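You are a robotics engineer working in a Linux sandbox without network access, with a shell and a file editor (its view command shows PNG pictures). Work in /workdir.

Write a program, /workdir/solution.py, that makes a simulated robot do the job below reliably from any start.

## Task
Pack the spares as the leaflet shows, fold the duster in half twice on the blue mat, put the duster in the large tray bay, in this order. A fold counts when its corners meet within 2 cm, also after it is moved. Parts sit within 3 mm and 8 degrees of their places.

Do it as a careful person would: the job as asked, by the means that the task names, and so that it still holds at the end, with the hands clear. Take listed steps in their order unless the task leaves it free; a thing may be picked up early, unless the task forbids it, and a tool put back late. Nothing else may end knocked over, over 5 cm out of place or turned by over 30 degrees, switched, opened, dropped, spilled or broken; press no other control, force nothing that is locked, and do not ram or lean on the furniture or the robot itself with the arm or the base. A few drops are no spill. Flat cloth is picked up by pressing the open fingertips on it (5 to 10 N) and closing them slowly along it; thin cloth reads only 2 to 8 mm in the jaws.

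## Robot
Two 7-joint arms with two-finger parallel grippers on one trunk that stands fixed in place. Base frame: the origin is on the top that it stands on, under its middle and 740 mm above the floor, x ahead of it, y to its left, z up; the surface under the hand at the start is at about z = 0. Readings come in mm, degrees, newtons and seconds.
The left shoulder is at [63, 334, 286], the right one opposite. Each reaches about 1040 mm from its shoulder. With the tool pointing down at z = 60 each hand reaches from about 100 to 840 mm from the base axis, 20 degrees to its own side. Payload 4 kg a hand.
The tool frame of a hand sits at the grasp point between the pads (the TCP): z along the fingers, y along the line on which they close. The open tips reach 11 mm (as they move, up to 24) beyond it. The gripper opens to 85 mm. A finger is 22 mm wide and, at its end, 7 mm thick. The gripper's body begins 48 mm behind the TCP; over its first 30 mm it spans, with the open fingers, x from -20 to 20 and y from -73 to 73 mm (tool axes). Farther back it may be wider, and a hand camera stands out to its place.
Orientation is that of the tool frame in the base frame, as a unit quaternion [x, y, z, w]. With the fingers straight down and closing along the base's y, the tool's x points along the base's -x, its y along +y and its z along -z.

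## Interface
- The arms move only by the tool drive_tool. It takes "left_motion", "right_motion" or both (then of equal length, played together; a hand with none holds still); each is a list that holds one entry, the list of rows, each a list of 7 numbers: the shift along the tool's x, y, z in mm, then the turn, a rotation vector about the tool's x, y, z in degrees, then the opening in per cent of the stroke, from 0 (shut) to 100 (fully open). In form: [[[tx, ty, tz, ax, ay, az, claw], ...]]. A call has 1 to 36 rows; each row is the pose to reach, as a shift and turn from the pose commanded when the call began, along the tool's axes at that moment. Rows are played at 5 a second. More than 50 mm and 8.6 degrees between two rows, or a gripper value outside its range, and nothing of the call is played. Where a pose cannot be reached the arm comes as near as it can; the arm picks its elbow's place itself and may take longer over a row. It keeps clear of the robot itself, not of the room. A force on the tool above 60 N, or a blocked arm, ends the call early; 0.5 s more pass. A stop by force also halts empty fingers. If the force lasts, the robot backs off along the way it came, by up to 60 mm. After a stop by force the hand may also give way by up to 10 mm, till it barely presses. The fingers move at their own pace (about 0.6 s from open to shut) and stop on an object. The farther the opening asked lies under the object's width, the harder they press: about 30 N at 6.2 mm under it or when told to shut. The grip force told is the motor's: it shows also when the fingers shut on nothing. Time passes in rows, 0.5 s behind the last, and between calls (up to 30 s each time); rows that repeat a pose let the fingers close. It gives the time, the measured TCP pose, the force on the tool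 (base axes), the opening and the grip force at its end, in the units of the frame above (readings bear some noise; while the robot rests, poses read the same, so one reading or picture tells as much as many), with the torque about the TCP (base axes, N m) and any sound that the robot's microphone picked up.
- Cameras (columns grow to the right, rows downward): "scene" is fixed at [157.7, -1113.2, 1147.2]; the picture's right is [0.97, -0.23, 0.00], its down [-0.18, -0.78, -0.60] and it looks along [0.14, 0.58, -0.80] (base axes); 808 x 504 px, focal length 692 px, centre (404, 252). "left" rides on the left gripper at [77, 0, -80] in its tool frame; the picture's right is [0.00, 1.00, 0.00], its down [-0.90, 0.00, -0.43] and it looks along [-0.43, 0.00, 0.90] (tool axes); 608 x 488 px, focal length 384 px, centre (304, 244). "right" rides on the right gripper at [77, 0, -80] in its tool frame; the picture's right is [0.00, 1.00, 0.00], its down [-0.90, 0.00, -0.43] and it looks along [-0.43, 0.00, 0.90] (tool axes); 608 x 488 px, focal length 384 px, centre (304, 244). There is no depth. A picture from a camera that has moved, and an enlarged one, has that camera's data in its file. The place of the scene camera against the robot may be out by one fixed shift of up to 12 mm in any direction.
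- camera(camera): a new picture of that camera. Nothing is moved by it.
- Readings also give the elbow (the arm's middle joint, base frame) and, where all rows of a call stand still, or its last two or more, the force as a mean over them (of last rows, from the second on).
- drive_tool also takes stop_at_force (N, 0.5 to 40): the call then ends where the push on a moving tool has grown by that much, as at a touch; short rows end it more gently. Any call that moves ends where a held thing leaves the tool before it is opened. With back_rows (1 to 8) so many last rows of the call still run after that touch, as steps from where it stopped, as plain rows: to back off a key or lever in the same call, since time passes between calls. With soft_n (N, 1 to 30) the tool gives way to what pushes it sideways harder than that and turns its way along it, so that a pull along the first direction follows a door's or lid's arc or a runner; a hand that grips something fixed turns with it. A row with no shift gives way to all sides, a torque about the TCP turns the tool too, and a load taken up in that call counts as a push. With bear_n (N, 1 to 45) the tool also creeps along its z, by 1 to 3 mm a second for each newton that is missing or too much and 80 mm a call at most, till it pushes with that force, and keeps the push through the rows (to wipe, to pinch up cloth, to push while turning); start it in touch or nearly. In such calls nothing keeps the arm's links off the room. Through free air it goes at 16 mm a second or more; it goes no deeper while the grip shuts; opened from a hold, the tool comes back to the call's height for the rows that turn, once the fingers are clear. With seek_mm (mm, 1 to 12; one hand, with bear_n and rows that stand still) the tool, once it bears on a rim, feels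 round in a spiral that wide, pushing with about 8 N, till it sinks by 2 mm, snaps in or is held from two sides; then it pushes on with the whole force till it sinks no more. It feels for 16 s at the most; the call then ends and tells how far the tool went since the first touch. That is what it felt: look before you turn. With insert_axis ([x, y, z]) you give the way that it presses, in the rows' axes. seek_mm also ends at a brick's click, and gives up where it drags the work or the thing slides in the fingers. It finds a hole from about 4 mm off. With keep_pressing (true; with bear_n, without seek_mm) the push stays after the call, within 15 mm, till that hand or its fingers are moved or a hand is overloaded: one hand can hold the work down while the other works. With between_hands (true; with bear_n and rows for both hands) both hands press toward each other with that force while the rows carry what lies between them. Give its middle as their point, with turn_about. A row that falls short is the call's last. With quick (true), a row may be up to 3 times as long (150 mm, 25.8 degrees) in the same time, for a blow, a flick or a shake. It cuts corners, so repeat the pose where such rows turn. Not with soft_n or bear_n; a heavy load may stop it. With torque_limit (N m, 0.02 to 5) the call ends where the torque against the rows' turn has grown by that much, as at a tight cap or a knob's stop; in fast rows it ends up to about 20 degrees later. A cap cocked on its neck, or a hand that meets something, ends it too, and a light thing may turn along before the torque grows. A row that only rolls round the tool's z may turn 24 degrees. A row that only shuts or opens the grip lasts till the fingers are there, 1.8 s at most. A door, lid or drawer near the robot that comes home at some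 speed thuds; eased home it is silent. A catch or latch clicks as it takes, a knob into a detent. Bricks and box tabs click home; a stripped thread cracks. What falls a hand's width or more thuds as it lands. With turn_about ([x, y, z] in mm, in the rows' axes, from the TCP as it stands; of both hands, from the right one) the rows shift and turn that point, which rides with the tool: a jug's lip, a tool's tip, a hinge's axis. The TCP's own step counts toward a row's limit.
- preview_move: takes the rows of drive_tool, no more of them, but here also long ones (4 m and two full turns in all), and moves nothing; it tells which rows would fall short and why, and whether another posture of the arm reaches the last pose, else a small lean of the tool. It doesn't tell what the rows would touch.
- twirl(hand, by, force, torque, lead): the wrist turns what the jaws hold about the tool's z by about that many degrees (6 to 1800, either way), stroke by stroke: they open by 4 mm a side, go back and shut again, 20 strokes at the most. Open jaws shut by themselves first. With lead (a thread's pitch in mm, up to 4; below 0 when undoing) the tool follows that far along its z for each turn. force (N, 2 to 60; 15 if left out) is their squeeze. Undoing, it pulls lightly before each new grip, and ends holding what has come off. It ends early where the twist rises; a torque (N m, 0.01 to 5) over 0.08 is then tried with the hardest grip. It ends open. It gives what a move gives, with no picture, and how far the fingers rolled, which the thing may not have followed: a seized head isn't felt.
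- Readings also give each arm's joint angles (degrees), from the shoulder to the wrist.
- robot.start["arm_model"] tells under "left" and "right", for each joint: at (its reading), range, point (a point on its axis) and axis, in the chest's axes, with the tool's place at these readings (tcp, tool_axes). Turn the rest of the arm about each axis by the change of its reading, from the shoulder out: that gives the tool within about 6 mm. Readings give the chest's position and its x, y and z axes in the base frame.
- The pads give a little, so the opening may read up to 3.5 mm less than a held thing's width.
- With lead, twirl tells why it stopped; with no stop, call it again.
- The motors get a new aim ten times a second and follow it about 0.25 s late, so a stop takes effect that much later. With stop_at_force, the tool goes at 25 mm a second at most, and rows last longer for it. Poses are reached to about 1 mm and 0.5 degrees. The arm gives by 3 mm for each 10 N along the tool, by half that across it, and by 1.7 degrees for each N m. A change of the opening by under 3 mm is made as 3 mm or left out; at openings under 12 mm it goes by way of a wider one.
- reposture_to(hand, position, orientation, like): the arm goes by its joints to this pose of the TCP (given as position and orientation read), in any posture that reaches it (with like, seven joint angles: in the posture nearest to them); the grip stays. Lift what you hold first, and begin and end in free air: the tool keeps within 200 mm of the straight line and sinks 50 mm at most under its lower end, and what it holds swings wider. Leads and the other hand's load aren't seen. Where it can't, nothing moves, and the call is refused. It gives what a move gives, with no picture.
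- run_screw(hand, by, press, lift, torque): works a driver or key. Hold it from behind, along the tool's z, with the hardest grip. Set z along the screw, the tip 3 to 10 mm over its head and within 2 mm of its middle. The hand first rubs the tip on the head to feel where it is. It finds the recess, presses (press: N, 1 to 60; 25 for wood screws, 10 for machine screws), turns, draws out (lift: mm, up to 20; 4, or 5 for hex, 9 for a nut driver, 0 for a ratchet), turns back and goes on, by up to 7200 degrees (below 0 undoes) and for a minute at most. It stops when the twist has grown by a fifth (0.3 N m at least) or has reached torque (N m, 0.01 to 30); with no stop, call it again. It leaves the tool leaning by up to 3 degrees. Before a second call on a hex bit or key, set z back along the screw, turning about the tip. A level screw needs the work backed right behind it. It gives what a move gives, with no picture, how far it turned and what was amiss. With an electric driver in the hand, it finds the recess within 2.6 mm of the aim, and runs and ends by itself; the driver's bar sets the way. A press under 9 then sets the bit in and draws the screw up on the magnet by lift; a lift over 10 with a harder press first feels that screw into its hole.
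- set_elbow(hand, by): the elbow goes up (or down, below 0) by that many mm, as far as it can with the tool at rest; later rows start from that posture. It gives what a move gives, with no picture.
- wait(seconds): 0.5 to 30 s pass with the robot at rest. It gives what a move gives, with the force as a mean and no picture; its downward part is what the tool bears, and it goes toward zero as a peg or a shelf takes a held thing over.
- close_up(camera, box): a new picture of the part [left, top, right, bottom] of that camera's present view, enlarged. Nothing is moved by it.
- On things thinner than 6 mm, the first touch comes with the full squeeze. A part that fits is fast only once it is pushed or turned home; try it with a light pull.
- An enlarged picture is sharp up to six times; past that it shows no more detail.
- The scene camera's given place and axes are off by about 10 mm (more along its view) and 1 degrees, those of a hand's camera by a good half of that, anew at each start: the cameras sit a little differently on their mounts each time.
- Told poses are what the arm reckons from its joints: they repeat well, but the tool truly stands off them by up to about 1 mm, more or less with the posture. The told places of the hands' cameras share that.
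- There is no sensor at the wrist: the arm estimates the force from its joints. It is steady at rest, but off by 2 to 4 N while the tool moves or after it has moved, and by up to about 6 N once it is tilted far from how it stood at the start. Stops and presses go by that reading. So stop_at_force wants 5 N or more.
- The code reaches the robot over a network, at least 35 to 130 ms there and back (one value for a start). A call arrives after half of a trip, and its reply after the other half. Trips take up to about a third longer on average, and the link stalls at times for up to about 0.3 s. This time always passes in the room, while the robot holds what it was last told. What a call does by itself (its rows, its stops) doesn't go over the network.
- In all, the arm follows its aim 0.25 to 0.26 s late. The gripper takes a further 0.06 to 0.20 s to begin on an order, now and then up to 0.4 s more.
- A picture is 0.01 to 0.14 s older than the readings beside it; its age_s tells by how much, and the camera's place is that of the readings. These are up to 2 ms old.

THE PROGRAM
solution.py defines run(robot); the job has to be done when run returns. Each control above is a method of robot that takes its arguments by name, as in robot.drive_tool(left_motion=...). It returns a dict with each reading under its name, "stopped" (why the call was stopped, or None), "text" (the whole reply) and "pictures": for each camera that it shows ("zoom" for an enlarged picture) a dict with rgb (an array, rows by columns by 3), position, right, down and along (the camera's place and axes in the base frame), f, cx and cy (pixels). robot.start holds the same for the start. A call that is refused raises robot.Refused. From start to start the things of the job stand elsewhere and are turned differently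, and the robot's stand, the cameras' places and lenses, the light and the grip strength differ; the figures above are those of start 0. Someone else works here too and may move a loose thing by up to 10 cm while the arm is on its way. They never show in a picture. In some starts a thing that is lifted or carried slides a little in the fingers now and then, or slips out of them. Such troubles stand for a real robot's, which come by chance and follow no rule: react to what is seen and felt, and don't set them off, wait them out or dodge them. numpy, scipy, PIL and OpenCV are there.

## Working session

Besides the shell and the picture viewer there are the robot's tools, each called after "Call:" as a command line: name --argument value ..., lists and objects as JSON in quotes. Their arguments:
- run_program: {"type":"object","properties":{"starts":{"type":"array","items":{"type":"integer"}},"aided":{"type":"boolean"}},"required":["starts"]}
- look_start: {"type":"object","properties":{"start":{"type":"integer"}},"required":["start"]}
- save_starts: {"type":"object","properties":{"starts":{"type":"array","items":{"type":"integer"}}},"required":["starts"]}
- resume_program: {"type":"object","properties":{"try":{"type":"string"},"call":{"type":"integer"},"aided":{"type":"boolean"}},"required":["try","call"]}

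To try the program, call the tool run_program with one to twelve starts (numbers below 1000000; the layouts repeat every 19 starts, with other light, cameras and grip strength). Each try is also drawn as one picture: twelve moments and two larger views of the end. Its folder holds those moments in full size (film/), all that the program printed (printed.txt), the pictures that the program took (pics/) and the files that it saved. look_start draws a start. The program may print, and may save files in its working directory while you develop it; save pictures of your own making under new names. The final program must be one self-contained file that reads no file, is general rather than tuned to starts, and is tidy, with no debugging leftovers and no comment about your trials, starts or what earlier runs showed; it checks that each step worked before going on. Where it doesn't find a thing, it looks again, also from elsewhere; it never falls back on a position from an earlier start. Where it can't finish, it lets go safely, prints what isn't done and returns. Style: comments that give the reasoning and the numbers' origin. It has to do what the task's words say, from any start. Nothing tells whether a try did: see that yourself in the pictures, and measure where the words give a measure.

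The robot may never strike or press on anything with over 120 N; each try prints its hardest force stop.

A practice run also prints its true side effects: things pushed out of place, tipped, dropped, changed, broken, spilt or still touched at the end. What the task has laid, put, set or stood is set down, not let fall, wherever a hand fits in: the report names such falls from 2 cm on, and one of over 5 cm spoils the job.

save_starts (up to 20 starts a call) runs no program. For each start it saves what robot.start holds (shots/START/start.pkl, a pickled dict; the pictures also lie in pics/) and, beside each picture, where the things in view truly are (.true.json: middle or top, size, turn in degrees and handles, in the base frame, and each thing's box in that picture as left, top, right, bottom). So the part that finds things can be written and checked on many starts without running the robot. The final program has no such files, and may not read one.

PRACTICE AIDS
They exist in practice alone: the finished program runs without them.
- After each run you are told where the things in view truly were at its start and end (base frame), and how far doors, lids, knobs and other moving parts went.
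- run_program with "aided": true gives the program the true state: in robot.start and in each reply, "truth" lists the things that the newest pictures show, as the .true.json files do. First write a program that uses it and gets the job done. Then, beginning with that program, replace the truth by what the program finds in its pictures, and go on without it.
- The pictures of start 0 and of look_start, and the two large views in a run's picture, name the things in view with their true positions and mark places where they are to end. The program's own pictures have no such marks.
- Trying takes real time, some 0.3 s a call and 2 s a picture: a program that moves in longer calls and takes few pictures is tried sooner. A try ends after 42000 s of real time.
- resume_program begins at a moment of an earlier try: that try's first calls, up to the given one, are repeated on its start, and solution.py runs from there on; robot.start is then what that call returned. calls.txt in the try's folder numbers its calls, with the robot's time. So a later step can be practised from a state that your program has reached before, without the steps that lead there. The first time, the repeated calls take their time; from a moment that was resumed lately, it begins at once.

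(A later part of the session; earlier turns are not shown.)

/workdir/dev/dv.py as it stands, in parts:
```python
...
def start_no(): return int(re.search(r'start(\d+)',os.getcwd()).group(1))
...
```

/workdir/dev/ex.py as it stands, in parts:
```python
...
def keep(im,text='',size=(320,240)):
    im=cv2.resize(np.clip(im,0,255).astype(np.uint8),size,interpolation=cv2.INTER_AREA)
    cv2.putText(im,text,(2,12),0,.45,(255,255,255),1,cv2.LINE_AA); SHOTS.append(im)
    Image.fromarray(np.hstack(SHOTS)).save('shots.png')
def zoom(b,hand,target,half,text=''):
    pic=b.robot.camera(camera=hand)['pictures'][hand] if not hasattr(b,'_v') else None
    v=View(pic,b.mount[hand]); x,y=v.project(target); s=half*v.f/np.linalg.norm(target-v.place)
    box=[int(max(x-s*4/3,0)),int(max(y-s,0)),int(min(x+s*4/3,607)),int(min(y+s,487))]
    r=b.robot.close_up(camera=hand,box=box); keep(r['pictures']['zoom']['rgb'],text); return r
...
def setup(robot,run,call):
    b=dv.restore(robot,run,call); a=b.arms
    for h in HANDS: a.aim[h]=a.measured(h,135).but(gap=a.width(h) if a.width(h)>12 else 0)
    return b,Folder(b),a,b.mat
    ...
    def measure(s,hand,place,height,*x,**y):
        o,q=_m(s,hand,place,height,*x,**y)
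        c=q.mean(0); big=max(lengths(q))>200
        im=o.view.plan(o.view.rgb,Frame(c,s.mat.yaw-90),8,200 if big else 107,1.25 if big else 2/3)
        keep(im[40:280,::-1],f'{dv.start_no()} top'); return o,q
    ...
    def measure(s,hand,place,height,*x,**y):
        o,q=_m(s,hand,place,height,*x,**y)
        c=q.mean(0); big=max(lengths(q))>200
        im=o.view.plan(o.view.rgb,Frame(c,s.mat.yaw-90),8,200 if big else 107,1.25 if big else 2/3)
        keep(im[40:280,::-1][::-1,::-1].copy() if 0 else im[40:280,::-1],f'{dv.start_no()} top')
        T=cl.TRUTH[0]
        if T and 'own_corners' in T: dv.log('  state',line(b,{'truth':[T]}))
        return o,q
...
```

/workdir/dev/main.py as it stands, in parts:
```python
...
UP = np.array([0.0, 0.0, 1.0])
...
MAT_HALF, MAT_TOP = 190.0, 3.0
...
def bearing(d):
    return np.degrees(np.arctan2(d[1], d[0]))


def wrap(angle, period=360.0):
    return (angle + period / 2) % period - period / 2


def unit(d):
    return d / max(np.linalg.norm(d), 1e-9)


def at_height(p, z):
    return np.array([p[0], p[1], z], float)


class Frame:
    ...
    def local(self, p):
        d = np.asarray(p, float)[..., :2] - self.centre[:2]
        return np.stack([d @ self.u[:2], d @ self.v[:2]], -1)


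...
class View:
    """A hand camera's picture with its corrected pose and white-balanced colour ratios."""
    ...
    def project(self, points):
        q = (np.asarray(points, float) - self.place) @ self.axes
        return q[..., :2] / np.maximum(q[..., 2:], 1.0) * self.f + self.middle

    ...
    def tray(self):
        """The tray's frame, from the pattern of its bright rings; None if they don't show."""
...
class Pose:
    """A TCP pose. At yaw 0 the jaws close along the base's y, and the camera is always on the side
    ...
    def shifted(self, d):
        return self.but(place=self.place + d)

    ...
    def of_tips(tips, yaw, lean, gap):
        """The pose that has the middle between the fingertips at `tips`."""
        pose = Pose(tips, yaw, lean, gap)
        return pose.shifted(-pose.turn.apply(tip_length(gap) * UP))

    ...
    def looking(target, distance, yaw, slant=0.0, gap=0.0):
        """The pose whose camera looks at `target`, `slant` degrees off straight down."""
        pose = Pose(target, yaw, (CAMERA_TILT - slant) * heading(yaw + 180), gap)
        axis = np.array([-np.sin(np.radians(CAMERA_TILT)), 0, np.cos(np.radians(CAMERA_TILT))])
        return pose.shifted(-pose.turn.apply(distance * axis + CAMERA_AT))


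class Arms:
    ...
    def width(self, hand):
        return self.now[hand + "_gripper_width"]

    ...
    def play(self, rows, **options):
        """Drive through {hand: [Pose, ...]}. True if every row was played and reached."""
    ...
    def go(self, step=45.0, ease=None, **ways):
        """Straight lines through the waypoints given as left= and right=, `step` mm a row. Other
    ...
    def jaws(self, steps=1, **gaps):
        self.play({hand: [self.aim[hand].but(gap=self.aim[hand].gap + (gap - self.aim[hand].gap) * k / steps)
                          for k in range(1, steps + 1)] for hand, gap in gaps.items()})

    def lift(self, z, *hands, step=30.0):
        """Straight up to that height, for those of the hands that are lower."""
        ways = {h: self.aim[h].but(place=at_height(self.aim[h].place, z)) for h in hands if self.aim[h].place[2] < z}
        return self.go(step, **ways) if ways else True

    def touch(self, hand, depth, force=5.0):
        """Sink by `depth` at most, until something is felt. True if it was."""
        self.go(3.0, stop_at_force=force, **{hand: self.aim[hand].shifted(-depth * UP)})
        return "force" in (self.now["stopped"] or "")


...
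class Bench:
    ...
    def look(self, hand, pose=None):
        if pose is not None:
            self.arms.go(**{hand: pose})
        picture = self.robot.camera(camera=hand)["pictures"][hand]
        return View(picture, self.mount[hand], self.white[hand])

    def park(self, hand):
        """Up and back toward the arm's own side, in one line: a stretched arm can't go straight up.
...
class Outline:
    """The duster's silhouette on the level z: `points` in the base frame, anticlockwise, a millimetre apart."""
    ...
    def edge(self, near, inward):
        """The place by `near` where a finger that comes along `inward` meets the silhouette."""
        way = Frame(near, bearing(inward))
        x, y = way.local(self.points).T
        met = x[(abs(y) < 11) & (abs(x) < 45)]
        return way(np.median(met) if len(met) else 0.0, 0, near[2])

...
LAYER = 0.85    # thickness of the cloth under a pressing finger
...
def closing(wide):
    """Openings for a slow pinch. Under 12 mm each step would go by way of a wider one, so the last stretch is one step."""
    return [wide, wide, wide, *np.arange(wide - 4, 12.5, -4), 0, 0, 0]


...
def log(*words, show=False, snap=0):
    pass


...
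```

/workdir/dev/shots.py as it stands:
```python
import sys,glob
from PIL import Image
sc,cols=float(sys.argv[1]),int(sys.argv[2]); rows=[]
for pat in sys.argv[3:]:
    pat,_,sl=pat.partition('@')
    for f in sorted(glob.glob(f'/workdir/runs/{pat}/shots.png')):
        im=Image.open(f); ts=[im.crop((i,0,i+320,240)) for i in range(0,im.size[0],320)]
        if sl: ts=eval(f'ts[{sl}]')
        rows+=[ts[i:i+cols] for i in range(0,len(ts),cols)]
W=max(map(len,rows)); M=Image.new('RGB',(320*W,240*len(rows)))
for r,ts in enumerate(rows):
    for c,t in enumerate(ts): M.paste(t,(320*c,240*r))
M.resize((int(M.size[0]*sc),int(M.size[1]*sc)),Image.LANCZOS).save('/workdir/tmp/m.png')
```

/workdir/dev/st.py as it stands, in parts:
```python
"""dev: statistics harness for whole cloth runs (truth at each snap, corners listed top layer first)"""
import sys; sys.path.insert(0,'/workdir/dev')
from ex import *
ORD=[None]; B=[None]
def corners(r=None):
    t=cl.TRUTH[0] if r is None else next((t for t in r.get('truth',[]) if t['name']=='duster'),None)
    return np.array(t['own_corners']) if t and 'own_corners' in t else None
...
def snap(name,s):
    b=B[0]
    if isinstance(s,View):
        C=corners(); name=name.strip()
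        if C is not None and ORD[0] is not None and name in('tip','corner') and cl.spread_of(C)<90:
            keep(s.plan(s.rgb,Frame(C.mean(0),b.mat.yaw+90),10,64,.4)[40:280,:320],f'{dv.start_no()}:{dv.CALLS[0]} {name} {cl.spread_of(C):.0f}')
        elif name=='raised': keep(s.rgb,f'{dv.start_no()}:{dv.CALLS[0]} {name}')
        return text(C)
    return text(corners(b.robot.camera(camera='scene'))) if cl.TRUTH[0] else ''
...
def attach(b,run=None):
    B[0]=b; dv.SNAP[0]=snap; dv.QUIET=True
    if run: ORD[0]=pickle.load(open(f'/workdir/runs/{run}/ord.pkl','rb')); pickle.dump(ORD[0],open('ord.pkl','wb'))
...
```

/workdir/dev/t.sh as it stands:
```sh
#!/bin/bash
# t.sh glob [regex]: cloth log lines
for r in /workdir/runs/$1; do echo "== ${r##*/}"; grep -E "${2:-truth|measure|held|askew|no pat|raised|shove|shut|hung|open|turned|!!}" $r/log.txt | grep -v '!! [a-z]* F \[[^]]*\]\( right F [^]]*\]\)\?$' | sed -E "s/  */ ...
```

View /workdir/tmp/m.png

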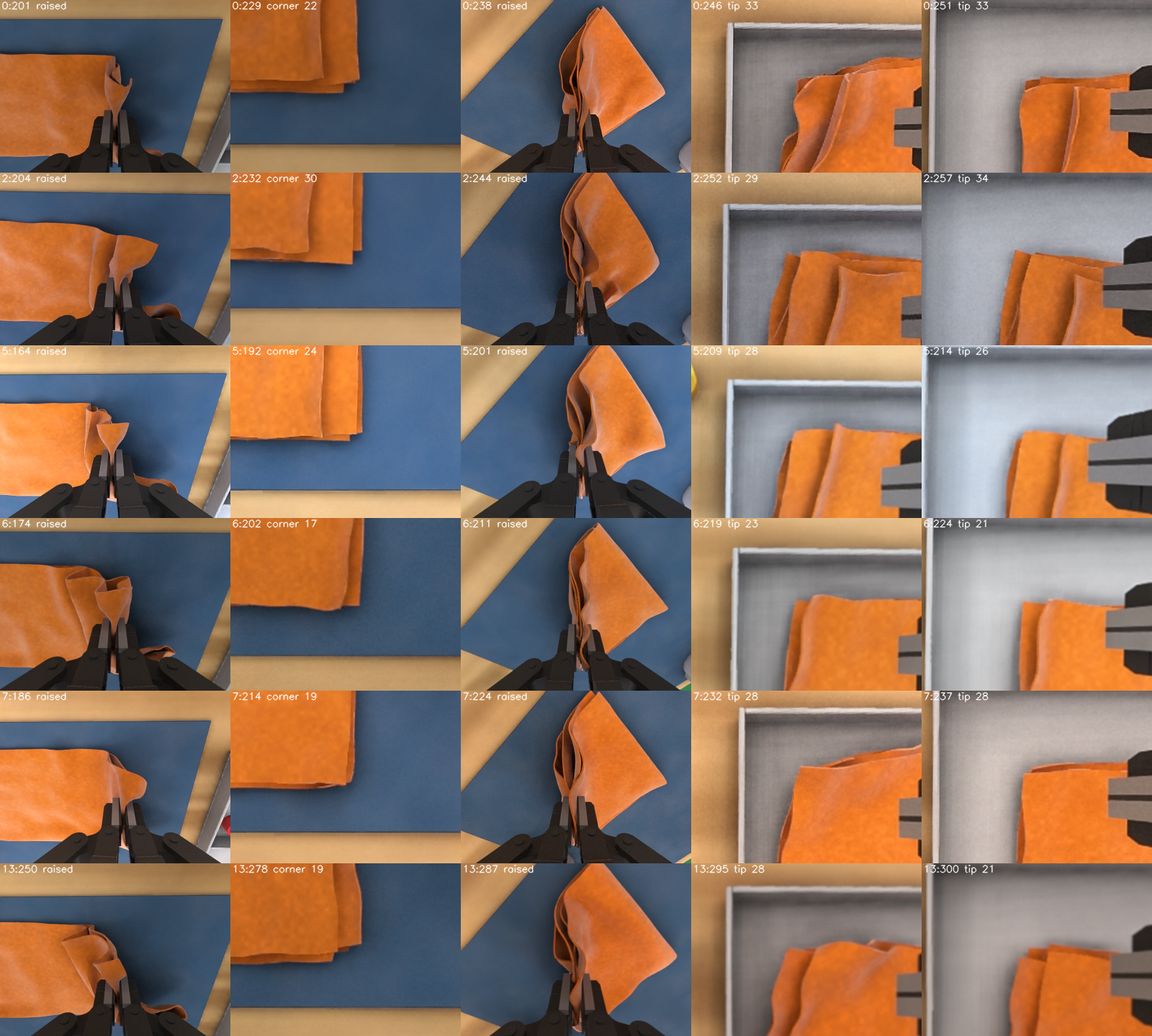

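```bash
cd /workdir
sed -n '105,140p' dev/ex.py
cat > dev/ex3.py <<'E'
"""dev: fold 2 by a nested midline ridge"""
from st import *
SV=[]
def side(b,p,text,k=1.):
    if not SV: SV.append(View(b.robot.camera(camera='scene')['pictures']['scene']))
    x,y=SV[0].project(p); r=b.robot.close_up(camera='scene',box=[int(x-80*k),int(y-60*k),int(x+80*k),int(y+60*k)])
    keep(r['pictures']['zoom']['rgb'],f'{dv.start_no()} '+text); dv.log('  state',text,st_text(corners(r)))
st_text=text
def eye(b,hand,text,pose=None):
    v=b.look(hand,pose); keep(v.rgb[:456],f'{dv.start_no()} '+text); dv.log('  state',text,st_text(corners())); return v
def order2(b):
    """half fold: T right, B right, B left, T left (by height)"""
    C=corners(b.robot.camera(camera='scene')); u=b.mat.local(C)[:,0]; r,l=np.argsort(-u)[:2],np.argsort(-u)[2:]
    r=r[np.argsort(-C[r,2])]; l=l[np.argsort(C[l,2])]; ORD[0]=[*r,*l]
def begin(robot,run,call):
    b,F,a,mat=setup(robot,run,call); attach(b); order2(b); return b,F,a,mat
def edge_pose(at,out,yaw,pitch,gap,z):
    """fingers pitched so that their edge on the side `out` is lowest, and lies at `at`, height z"""
    s=np.radians(pitch)
    return Pose.of_tips(at_height(at,z)-11*np.cos(s)*out+11*np.sin(s)*UP,yaw,-pitch*out,gap)
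def expose(F,hand,hem,out,yaw,gap,by,pitch=10,inside=12):
    a=F.arms; z=MAT_TOP+2*LAYER
    E=lambda d,h:edge_pose(hem-d*out,out,yaw,pitch,gap,z+h)
    a.go(**{hand:E(inside,60)}); a.go(8.,**{hand:[E(inside,8),E(inside,2),E(inside,-1),E(inside,-1)]})
    a.go(4.,**{hand:[E(inside+by,-1),E(inside+by,-1),E(inside+by,20)]})
def seed(F,hand,hem,out,yaw,gap,inside,pitch=10,force=8,end=0):
    a=F.arms; E=lambda h,g:edge_pose(hem-inside*out,out,yaw,pitch,g,MAT_TOP+LAYER+h)
    a.go(15.,**{hand:E(12,gap)}); a.touch(hand,21); sunk=(a.aim[hand].place-E(0,gap).place)[2]
    a.play({hand:[E(sunk,g) for g in closing(gap) if g>=end]},bear_n=force); dv.log('  seeded',sunk,a.width(hand))
E
cat > solution.py <<'E'
import sys; sys.path.insert(0,'/workdir/dev')
from ex3 import *
def run(robot):
    b,F,a,mat=begin(robot,'074_start0',112)
    o,q=F.measure('left',mat(30,85),500)
    out=unit(q[0]+q[1]-q[2]-q[3]); hem=o.edge((q[0]+q[1])/2,-out); yaw=135+wrap(bearing(out)+180-135)
    expose(F,'left',hem,out,yaw,76,16)
    eye(b,'left','exposed',Pose.looking(hem-20*out,190,yaw,20,gap=76))
    seed(F,'left',hem,out,yaw,76,5)
    eye(b,'left','seeded'); side(b,hem-60*out,'seeded')
    a.jaws(3,left=30); a.lift(110,'left')
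    eye(b,'left','ruck',Pose.looking(hem-50*out,260,yaw,0)); eye(b,'left','ruck',Pose.looking(hem-20*out,200,yaw,55))
E
python3 -c "import solution"
```

```text
    if not SV: SV.append(View(b.robot.camera(camera='scene')['pictures']['scene']))
    x,y=SV[0].project(p)
    r=b.robot.close_up(camera='scene',box=[int(x-80*k),int(y-60*k),int(x+80*k),int(y+60*k)]); keep(r['pictures']['zoom']['rgb'],f'{dv.start_no()} '+text)
    C=truth(b,r); return C
ORDER=[None]
def order(C):
    """B_right,T_right,T_left,B_left from a half-fold: c_i neighbours in the list are hem neighbours"""
    r=[i for i in range(4) if C[i,0]>C[:,0].mean()]; l=[i for i in range(4) if i not in r]
    nb=lambda i:[j for j in l if (j-i)%2][0]
    r.sort(key=lambda i:C[i,2]+C[nb(i),2]); ORDER[0]=[r[0],r[1],nb(r[1]),nb(r[0])]
def rep(b,p,text,hand='left',pic=True):
    C=sidev(b,p,text) if pic else truth(b)
    if C is None: print(text,'none'); return
    if ORDER[0] is None: order(C)
    C=C[ORDER[0]]; i=lambda v:','.join(str(int(round(x))) for x in v)
    print(f'{text}: Br {i(C[0])} Tr{i(C[1]-C[0])} Bl {i(C[3])} Tl{i(C[2]-C[3])} |{cl.spread_of(C):.0f} w{b.arms.width(hand)}')
    return C
def line(b,r=None):
    C=truth(b,r)
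    if C is None: return 'none'
    if ORDER[0] is None: order(C)
    C=C[ORDER[0]]; i=lambda v:','.join(str(int(round(x))) for x in v)
    return f'Br {i(C[0])} Tr{i(C[1]-C[0])} Bl {i(C[3])} Tl{i(C[2]-C[3])} |{cl.spread_of(C):.0f}'
def snaps2(b,k=1.0):
    def snap(text,v):
        if v!=1: keep(v.rgb[:456],f'{dv.start_no()}'+text); return ''
        if not SV: SV.append(View(b.robot.camera(camera='scene')['pictures']['scene']))
        h=min(HANDS,key=lambda h:np.linalg.norm((b.arms.measured(h).place-b.mat(120,60,100))*(1,1,2))*(0.3 if b.arms.width(h)>1 else 1))
        p=b.arms.measured(h).place.copy(); p[2]=max(p[2]*0.5-10,15); x,y=SV[0].project(p)
        r=b.robot.close_up(camera='scene',box=[int(x-80*k),int(y-60*k),int(x+80*k),int(y+60*k)]); keep(r['pictures']['zoom']['rgb'],f'{dv.start_no()}'+text)
        return line(b,r)
    dv.SNAP[0]=snap
    _m=Folder.measure
    def measure(s,hand,place,height,*x,**y):
        o,q=_m(s,hand,place,height,*x,**y)
        c=q.mean(0); big=max(lengths(q))>200
```

Call:
resume_program --try "074_start0" --call 112 --aided true

```text
start 0: the program ran to its end; ended at 286 s after 20 calls; force stops 0; side effects: none; picture: runs/144_start0/film.png
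truly, at the start (base frame, mm): spares tray middle [389.0, -438.0, 12.0], turned -45.0 degrees; red wire nozzle middle [608.0, -462.0, 23.0], turned -26.0 degrees; yellow wire nozzle middle [434.0, -600.0, 23.0], turned -18.0 degrees; green wire nozzle middle [576.0, -572.0, 23.0], turned -57.0 degrees; spare sensor middle [660.0, -409.0, 23.0], turned -68.0 degrees; oil dropper middle [600.0, -630.0, 37.0], turned -82.0 degrees; grease pot middle [521.0, -691.0, 16.0], turned -14.0 degrees; test wire spool middle [541.0, -516.0, 17.0], turned -57.0 degrees; fuse pack middle [497.0, -552.0, 16.0], turned -34.0 degrees; duster middle [184.0, -192.0, 23.0], its own corners [[86.0, -217.0, 16.0], [173.0, -241.0, 5.0], [193.0, -240.0, 18.0], [220.0, -118.0, 4.0]], 24% lying open; blue mat top [159.0, -202.0, 3.0], turned -45.0 degrees; large tray bay top [344.0, -483.0, 4.0], turned -45.0 degrees; leaflet middle [567.0, -94.0, 133.0], turned -63.0 degrees
truly, at the end (base frame, mm): spares tray middle [389.0, -438.0, 12.0], turned -45.0 degrees; red wire nozzle middle [608.0, -462.0, 23.0], turned -26.0 degrees; yellow wire nozzle middle [434.0, -600.0, 23.0], turned -18.0 degrees; green wire nozzle middle [576.0, -572.0, 23.0], turned -57.0 degrees; spare sensor middle [660.0, -409.0, 23.0], turned -68.0 degrees; oil dropper middle [600.0, -630.0, 37.0], turned -82.0 degrees; grease pot middle [521.0, -691.0, 16.0], turned -14.0 degrees; test wire spool middle [541.0, -516.0, 17.0], turned -57.0 degrees; fuse pack middle [497.0, -552.0, 16.0], turned -34.0 degrees; duster middle [254.0, -164.0, 7.0], its own corners [[384.0, -225.0, 5.0], [367.0, -188.0, 10.0], [238.0, -35.0, 6.0], [239.0, -34.0, 4.0]], 47% lying open; blue mat top [159.0, -202.0, 3.0], turned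 -45.0 degrees; large tray bay top [344.0, -483.0, 4.0], turned -45.0 degrees; leaflet middle [567.0, -94.0, 133.0], turned -63.0 degrees
```

```bash
cd /workdir; bash dev/t.sh '144_*' 'state|seeded|measure|!!'; python3 dev/shots.py 1.2 3 '144_*'
```

```text
== 144_start0
[115] measure [278 139 273 133] [13 6. 1.1 1] 8.33 True
[120] state exposed 159,143,12 177,142,4 -99,155,4 -97,154,6 |276
[123] seeded 1.53 5.3
[124] state seeded 125,162,10 175,144,5 -62,176,4 -61,176,6 |240
[126] state seeded 125,162,10 175,144,5 -62,176,4 -61,176,6 |240
[130] state ruck 137,158,10 175,144,5 -62,176,4 -62,175,6 |240
[132] state ruck 137,158,10 175,144,5 -62,176,4 -62,175,6 |240
```

View /workdir/tmp/m.png

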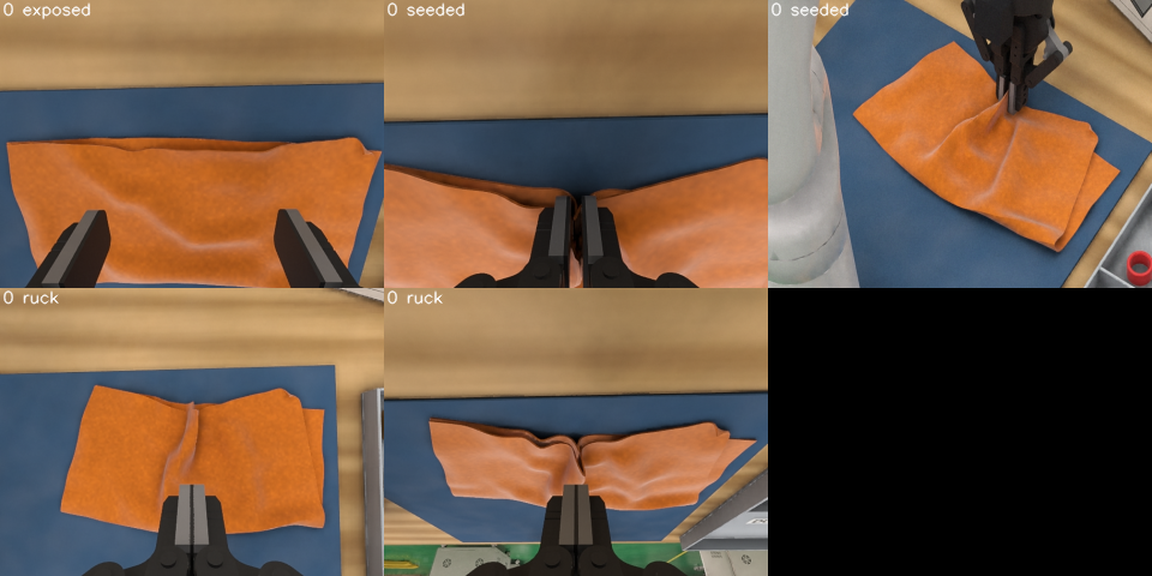

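```bash
cd /workdir; grep -nE "corner 1|measure" runs/143_start5/log.txt runs/143_start6/log.txt | cut -c1-70 | head; cat >> dev/ex3.py <<'E'
def hem_line(o,hem,out,half):
    """the silhouette under both fingers"""
    al=np.cross(out,UP); l,r=(o.edge(hem+k*half*al,-out) for k in(-1,1))
    out=np.cross(UP,unit(r-l)); return (l+r)/2,out
def two_seeds(b,F,q,o,gap=76,by=28,inside=7,end=0):
    a=F.arms
    out=unit(q[0]+q[1]-q[2]-q[3]); hem=o.edge((q[0]+q[1])/2,-out); near=o.edge((q[2]+q[3])/2,out); yaw=135+wrap(bearing(out)+180-135)
    expose(F,'left',hem,out,yaw,gap,by)
    v=eye(b,'left','exposed',Pose.looking(hem-20*out,190,yaw,20,gap=gap))
    hem,out2=hem_line(Outline(v,CLOTH_TOP),hem,out,gap/2+3); yaw2=135+wrap(bearing(out2)+180-135)
    seed(F,'left',hem,out2,yaw2,gap,inside,end=end); side(b,hem-60*out,'seed 1')
    a.jaws(3,left=34); a.lift(90,'left')
    o=Outline(eye(b,'left','ruck',Pose.looking(hem-70*out,300,yaw,12)),CLOTH_TOP)
    near,out3=hem_line(o,near,-out,gap/2+3)
    seed(F,'left',near,-out,yaw,gap,16,pitch=0,end=end) if 0 else seed(F,'left',near,-out,yaw,gap,3,pitch=0,end=end); side(b,hem-60*out,'seed 2')
    a.jaws(3,left=34); a.lift(90,'left')
    eye(b,'left','ruck',Pose.looking(hem-70*out,300,yaw,12)); eye(b,'left','ruck',Pose.looking(hem-20*out,200,yaw,55))
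    return (hem+near)/2,out,yaw
def clamp(b,F,at,yaw,gap=60,z=8,hand='right'):
    a=F.arms; b.park(OTHER[hand]); g=Pose.of_tips(at_height(at,MAT_TOP+z),yaw,0*UP,0).but(gap=gap)
    a.go(**{hand:g.shifted(70*UP)}); a.go(12.,**{hand:g}); a.play({hand:[g.but(gap=x) for x in closing(gap)[2:]]}); dv.log('  clamped',a.width(hand))
def lay(b,F,end,way,yaw,floor=MAT_TOP,hand='right',path=((170,163),(155,133),(118,98),(80,58),(40,23),(0,9))):
    a=F.arms; T=[Pose.of_tips(at_height(end-d*way,floor+z),yaw,0*UP,0) for d,z in path]
    a.go(20.,**{hand:T[0]}); side(b,T[0].place-100*UP,'hung'); a.go(12.,**{hand:T[1:]})
E
cat > solution.py <<'E'
import sys; sys.path.insert(0,'/workdir/dev')
from ex3 import *
def run(robot):
    b,F,a,mat=begin(robot,'143_start5',155); tray=b.tray
    o,q=F.measure('left',mat(30,85),500)
    at,out,yaw=two_seeds(b,F,q,o)
    clamp(b,F,at,yaw); side(b,at,'clamped')
    a.lift(187,'right',step=12.); way=np.cross(out,UP)
    lay(b,F,at+70*way,way,yaw); side(b,at,'laid')
    a.lift(187,'right',step=12.); a.go(20.,right=Pose(tray(-85,-64,200),tray.yaw+90))
    lay(b,F,tray(80,-64),tray.u,tray.yaw+90,TRAY_FLOOR); side(b,tray(0,-64),'in tray')
    a.jaws(3,right=34); a.lift(130,'right'); eye(b,'right','end',Pose.looking(tray(0,-64),300,tray.yaw+180,10))
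E
python3 -c "import solution"; sed -n '150,160p' runs/143_start5/calls.txt
```

```text
runs/143_start5/log.txt:36:[137]  measure [279.5 136.1 271.9 137.1] [2
runs/143_start5/log.txt:38:[151]   corner 1 [-99.3 159.9] [-105.4  156
runs/143_start5/log.txt:40:[153]  measure [276.7 132.4 271.2 137.2] [2
runs/143_start5/log.txt:51:[190]  measure [146.  139.6 129.7 140.6] [4
runs/143_start5/log.txt:52:[192]   corner 1 [-83.7 158.8] [-105.4  156
runs/143_start5/log.txt:60:[216]  measure [136.2 140.  141.3 135.8] [0
runs/143_start6/log.txt:40:[147]  measure [277.  138.2 267.5 136.9] [5
runs/143_start6/log.txt:42:[161]   corner 1 [-105.5  156.1] [-106.4  1
runs/143_start6/log.txt:44:[163]  measure [277.3 138.6 266.8 136.7] [5
runs/143_start6/log.txt:52:[200]  measure [134.6 141.9 142.  140.1] [0
150 356.4 s drive_tool
151 356.4 s camera
152 360.4 s drive_tool
153 360.5 s camera
154 360.9 s preview_move
155 364.8 s drive_tool
156 366.1 s drive_tool
157 367.9 s drive_tool
158 371.8 s drive_tool
159 373.2 s drive_tool
160 375.4 s drive_tool
```

```bash
cd /workdir; ls dev dev/src; wc dev/src/*; cat solution.py
```

```text
dev:
__pycache__
base.py
build.sh
cl.py
droptest.py
dv.py
ex.py
ex2.py
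ex3.py
lg.sh
main.py
mc.py
mont.py
ov.py
r.sh
replay.py
shots.py
src
src_ctx9
st.py
t.sh
tiles.py
v0.py
x2.py

dev/src:
a_head.py
b_see.py
c_move.py
d_bench.py
e_pack.py
f_outline.py
g_fold.py
z_run.py
   118    754   5328 dev/src/a_head.py
   311   2391  18852 dev/src/b_see.py
   178   1044   9132 dev/src/c_move.py
   108    746   6011 dev/src/d_bench.py
   364   2704  21497 dev/src/e_pack.py
   136   1084   8232 dev/src/f_outline.py
   548   3937  31241 dev/src/g_fold.py
    10     12    145 dev/src/z_run.py
  1773  12672 100438 total
import sys; sys.path.insert(0,'/workdir/dev')
from ex3 import *
def run(robot):
    b,F,a,mat=begin(robot,'143_start5',155); tray=b.tray
    o,q=F.measure('left',mat(30,85),500)
    at,out,yaw=two_seeds(b,F,q,o)
    clamp(b,F,at,yaw); side(b,at,'clamped')
    a.lift(187,'right',step=12.); way=np.cross(out,UP)
    lay(b,F,at+70*way,way,yaw); side(b,at,'laid')
    a.lift(187,'right',step=12.); a.go(20.,right=Pose(tray(-85,-64,200),tray.yaw+90))
    lay(b,F,tray(80,-64),tray.u,tray.yaw+90,TRAY_FLOOR); side(b,tray(0,-64),'in tray')
    a.jaws(3,right=34); a.lift(130,'right'); eye(b,'right','end',Pose.looking(tray(0,-64),300,tray.yaw+180,10))
```

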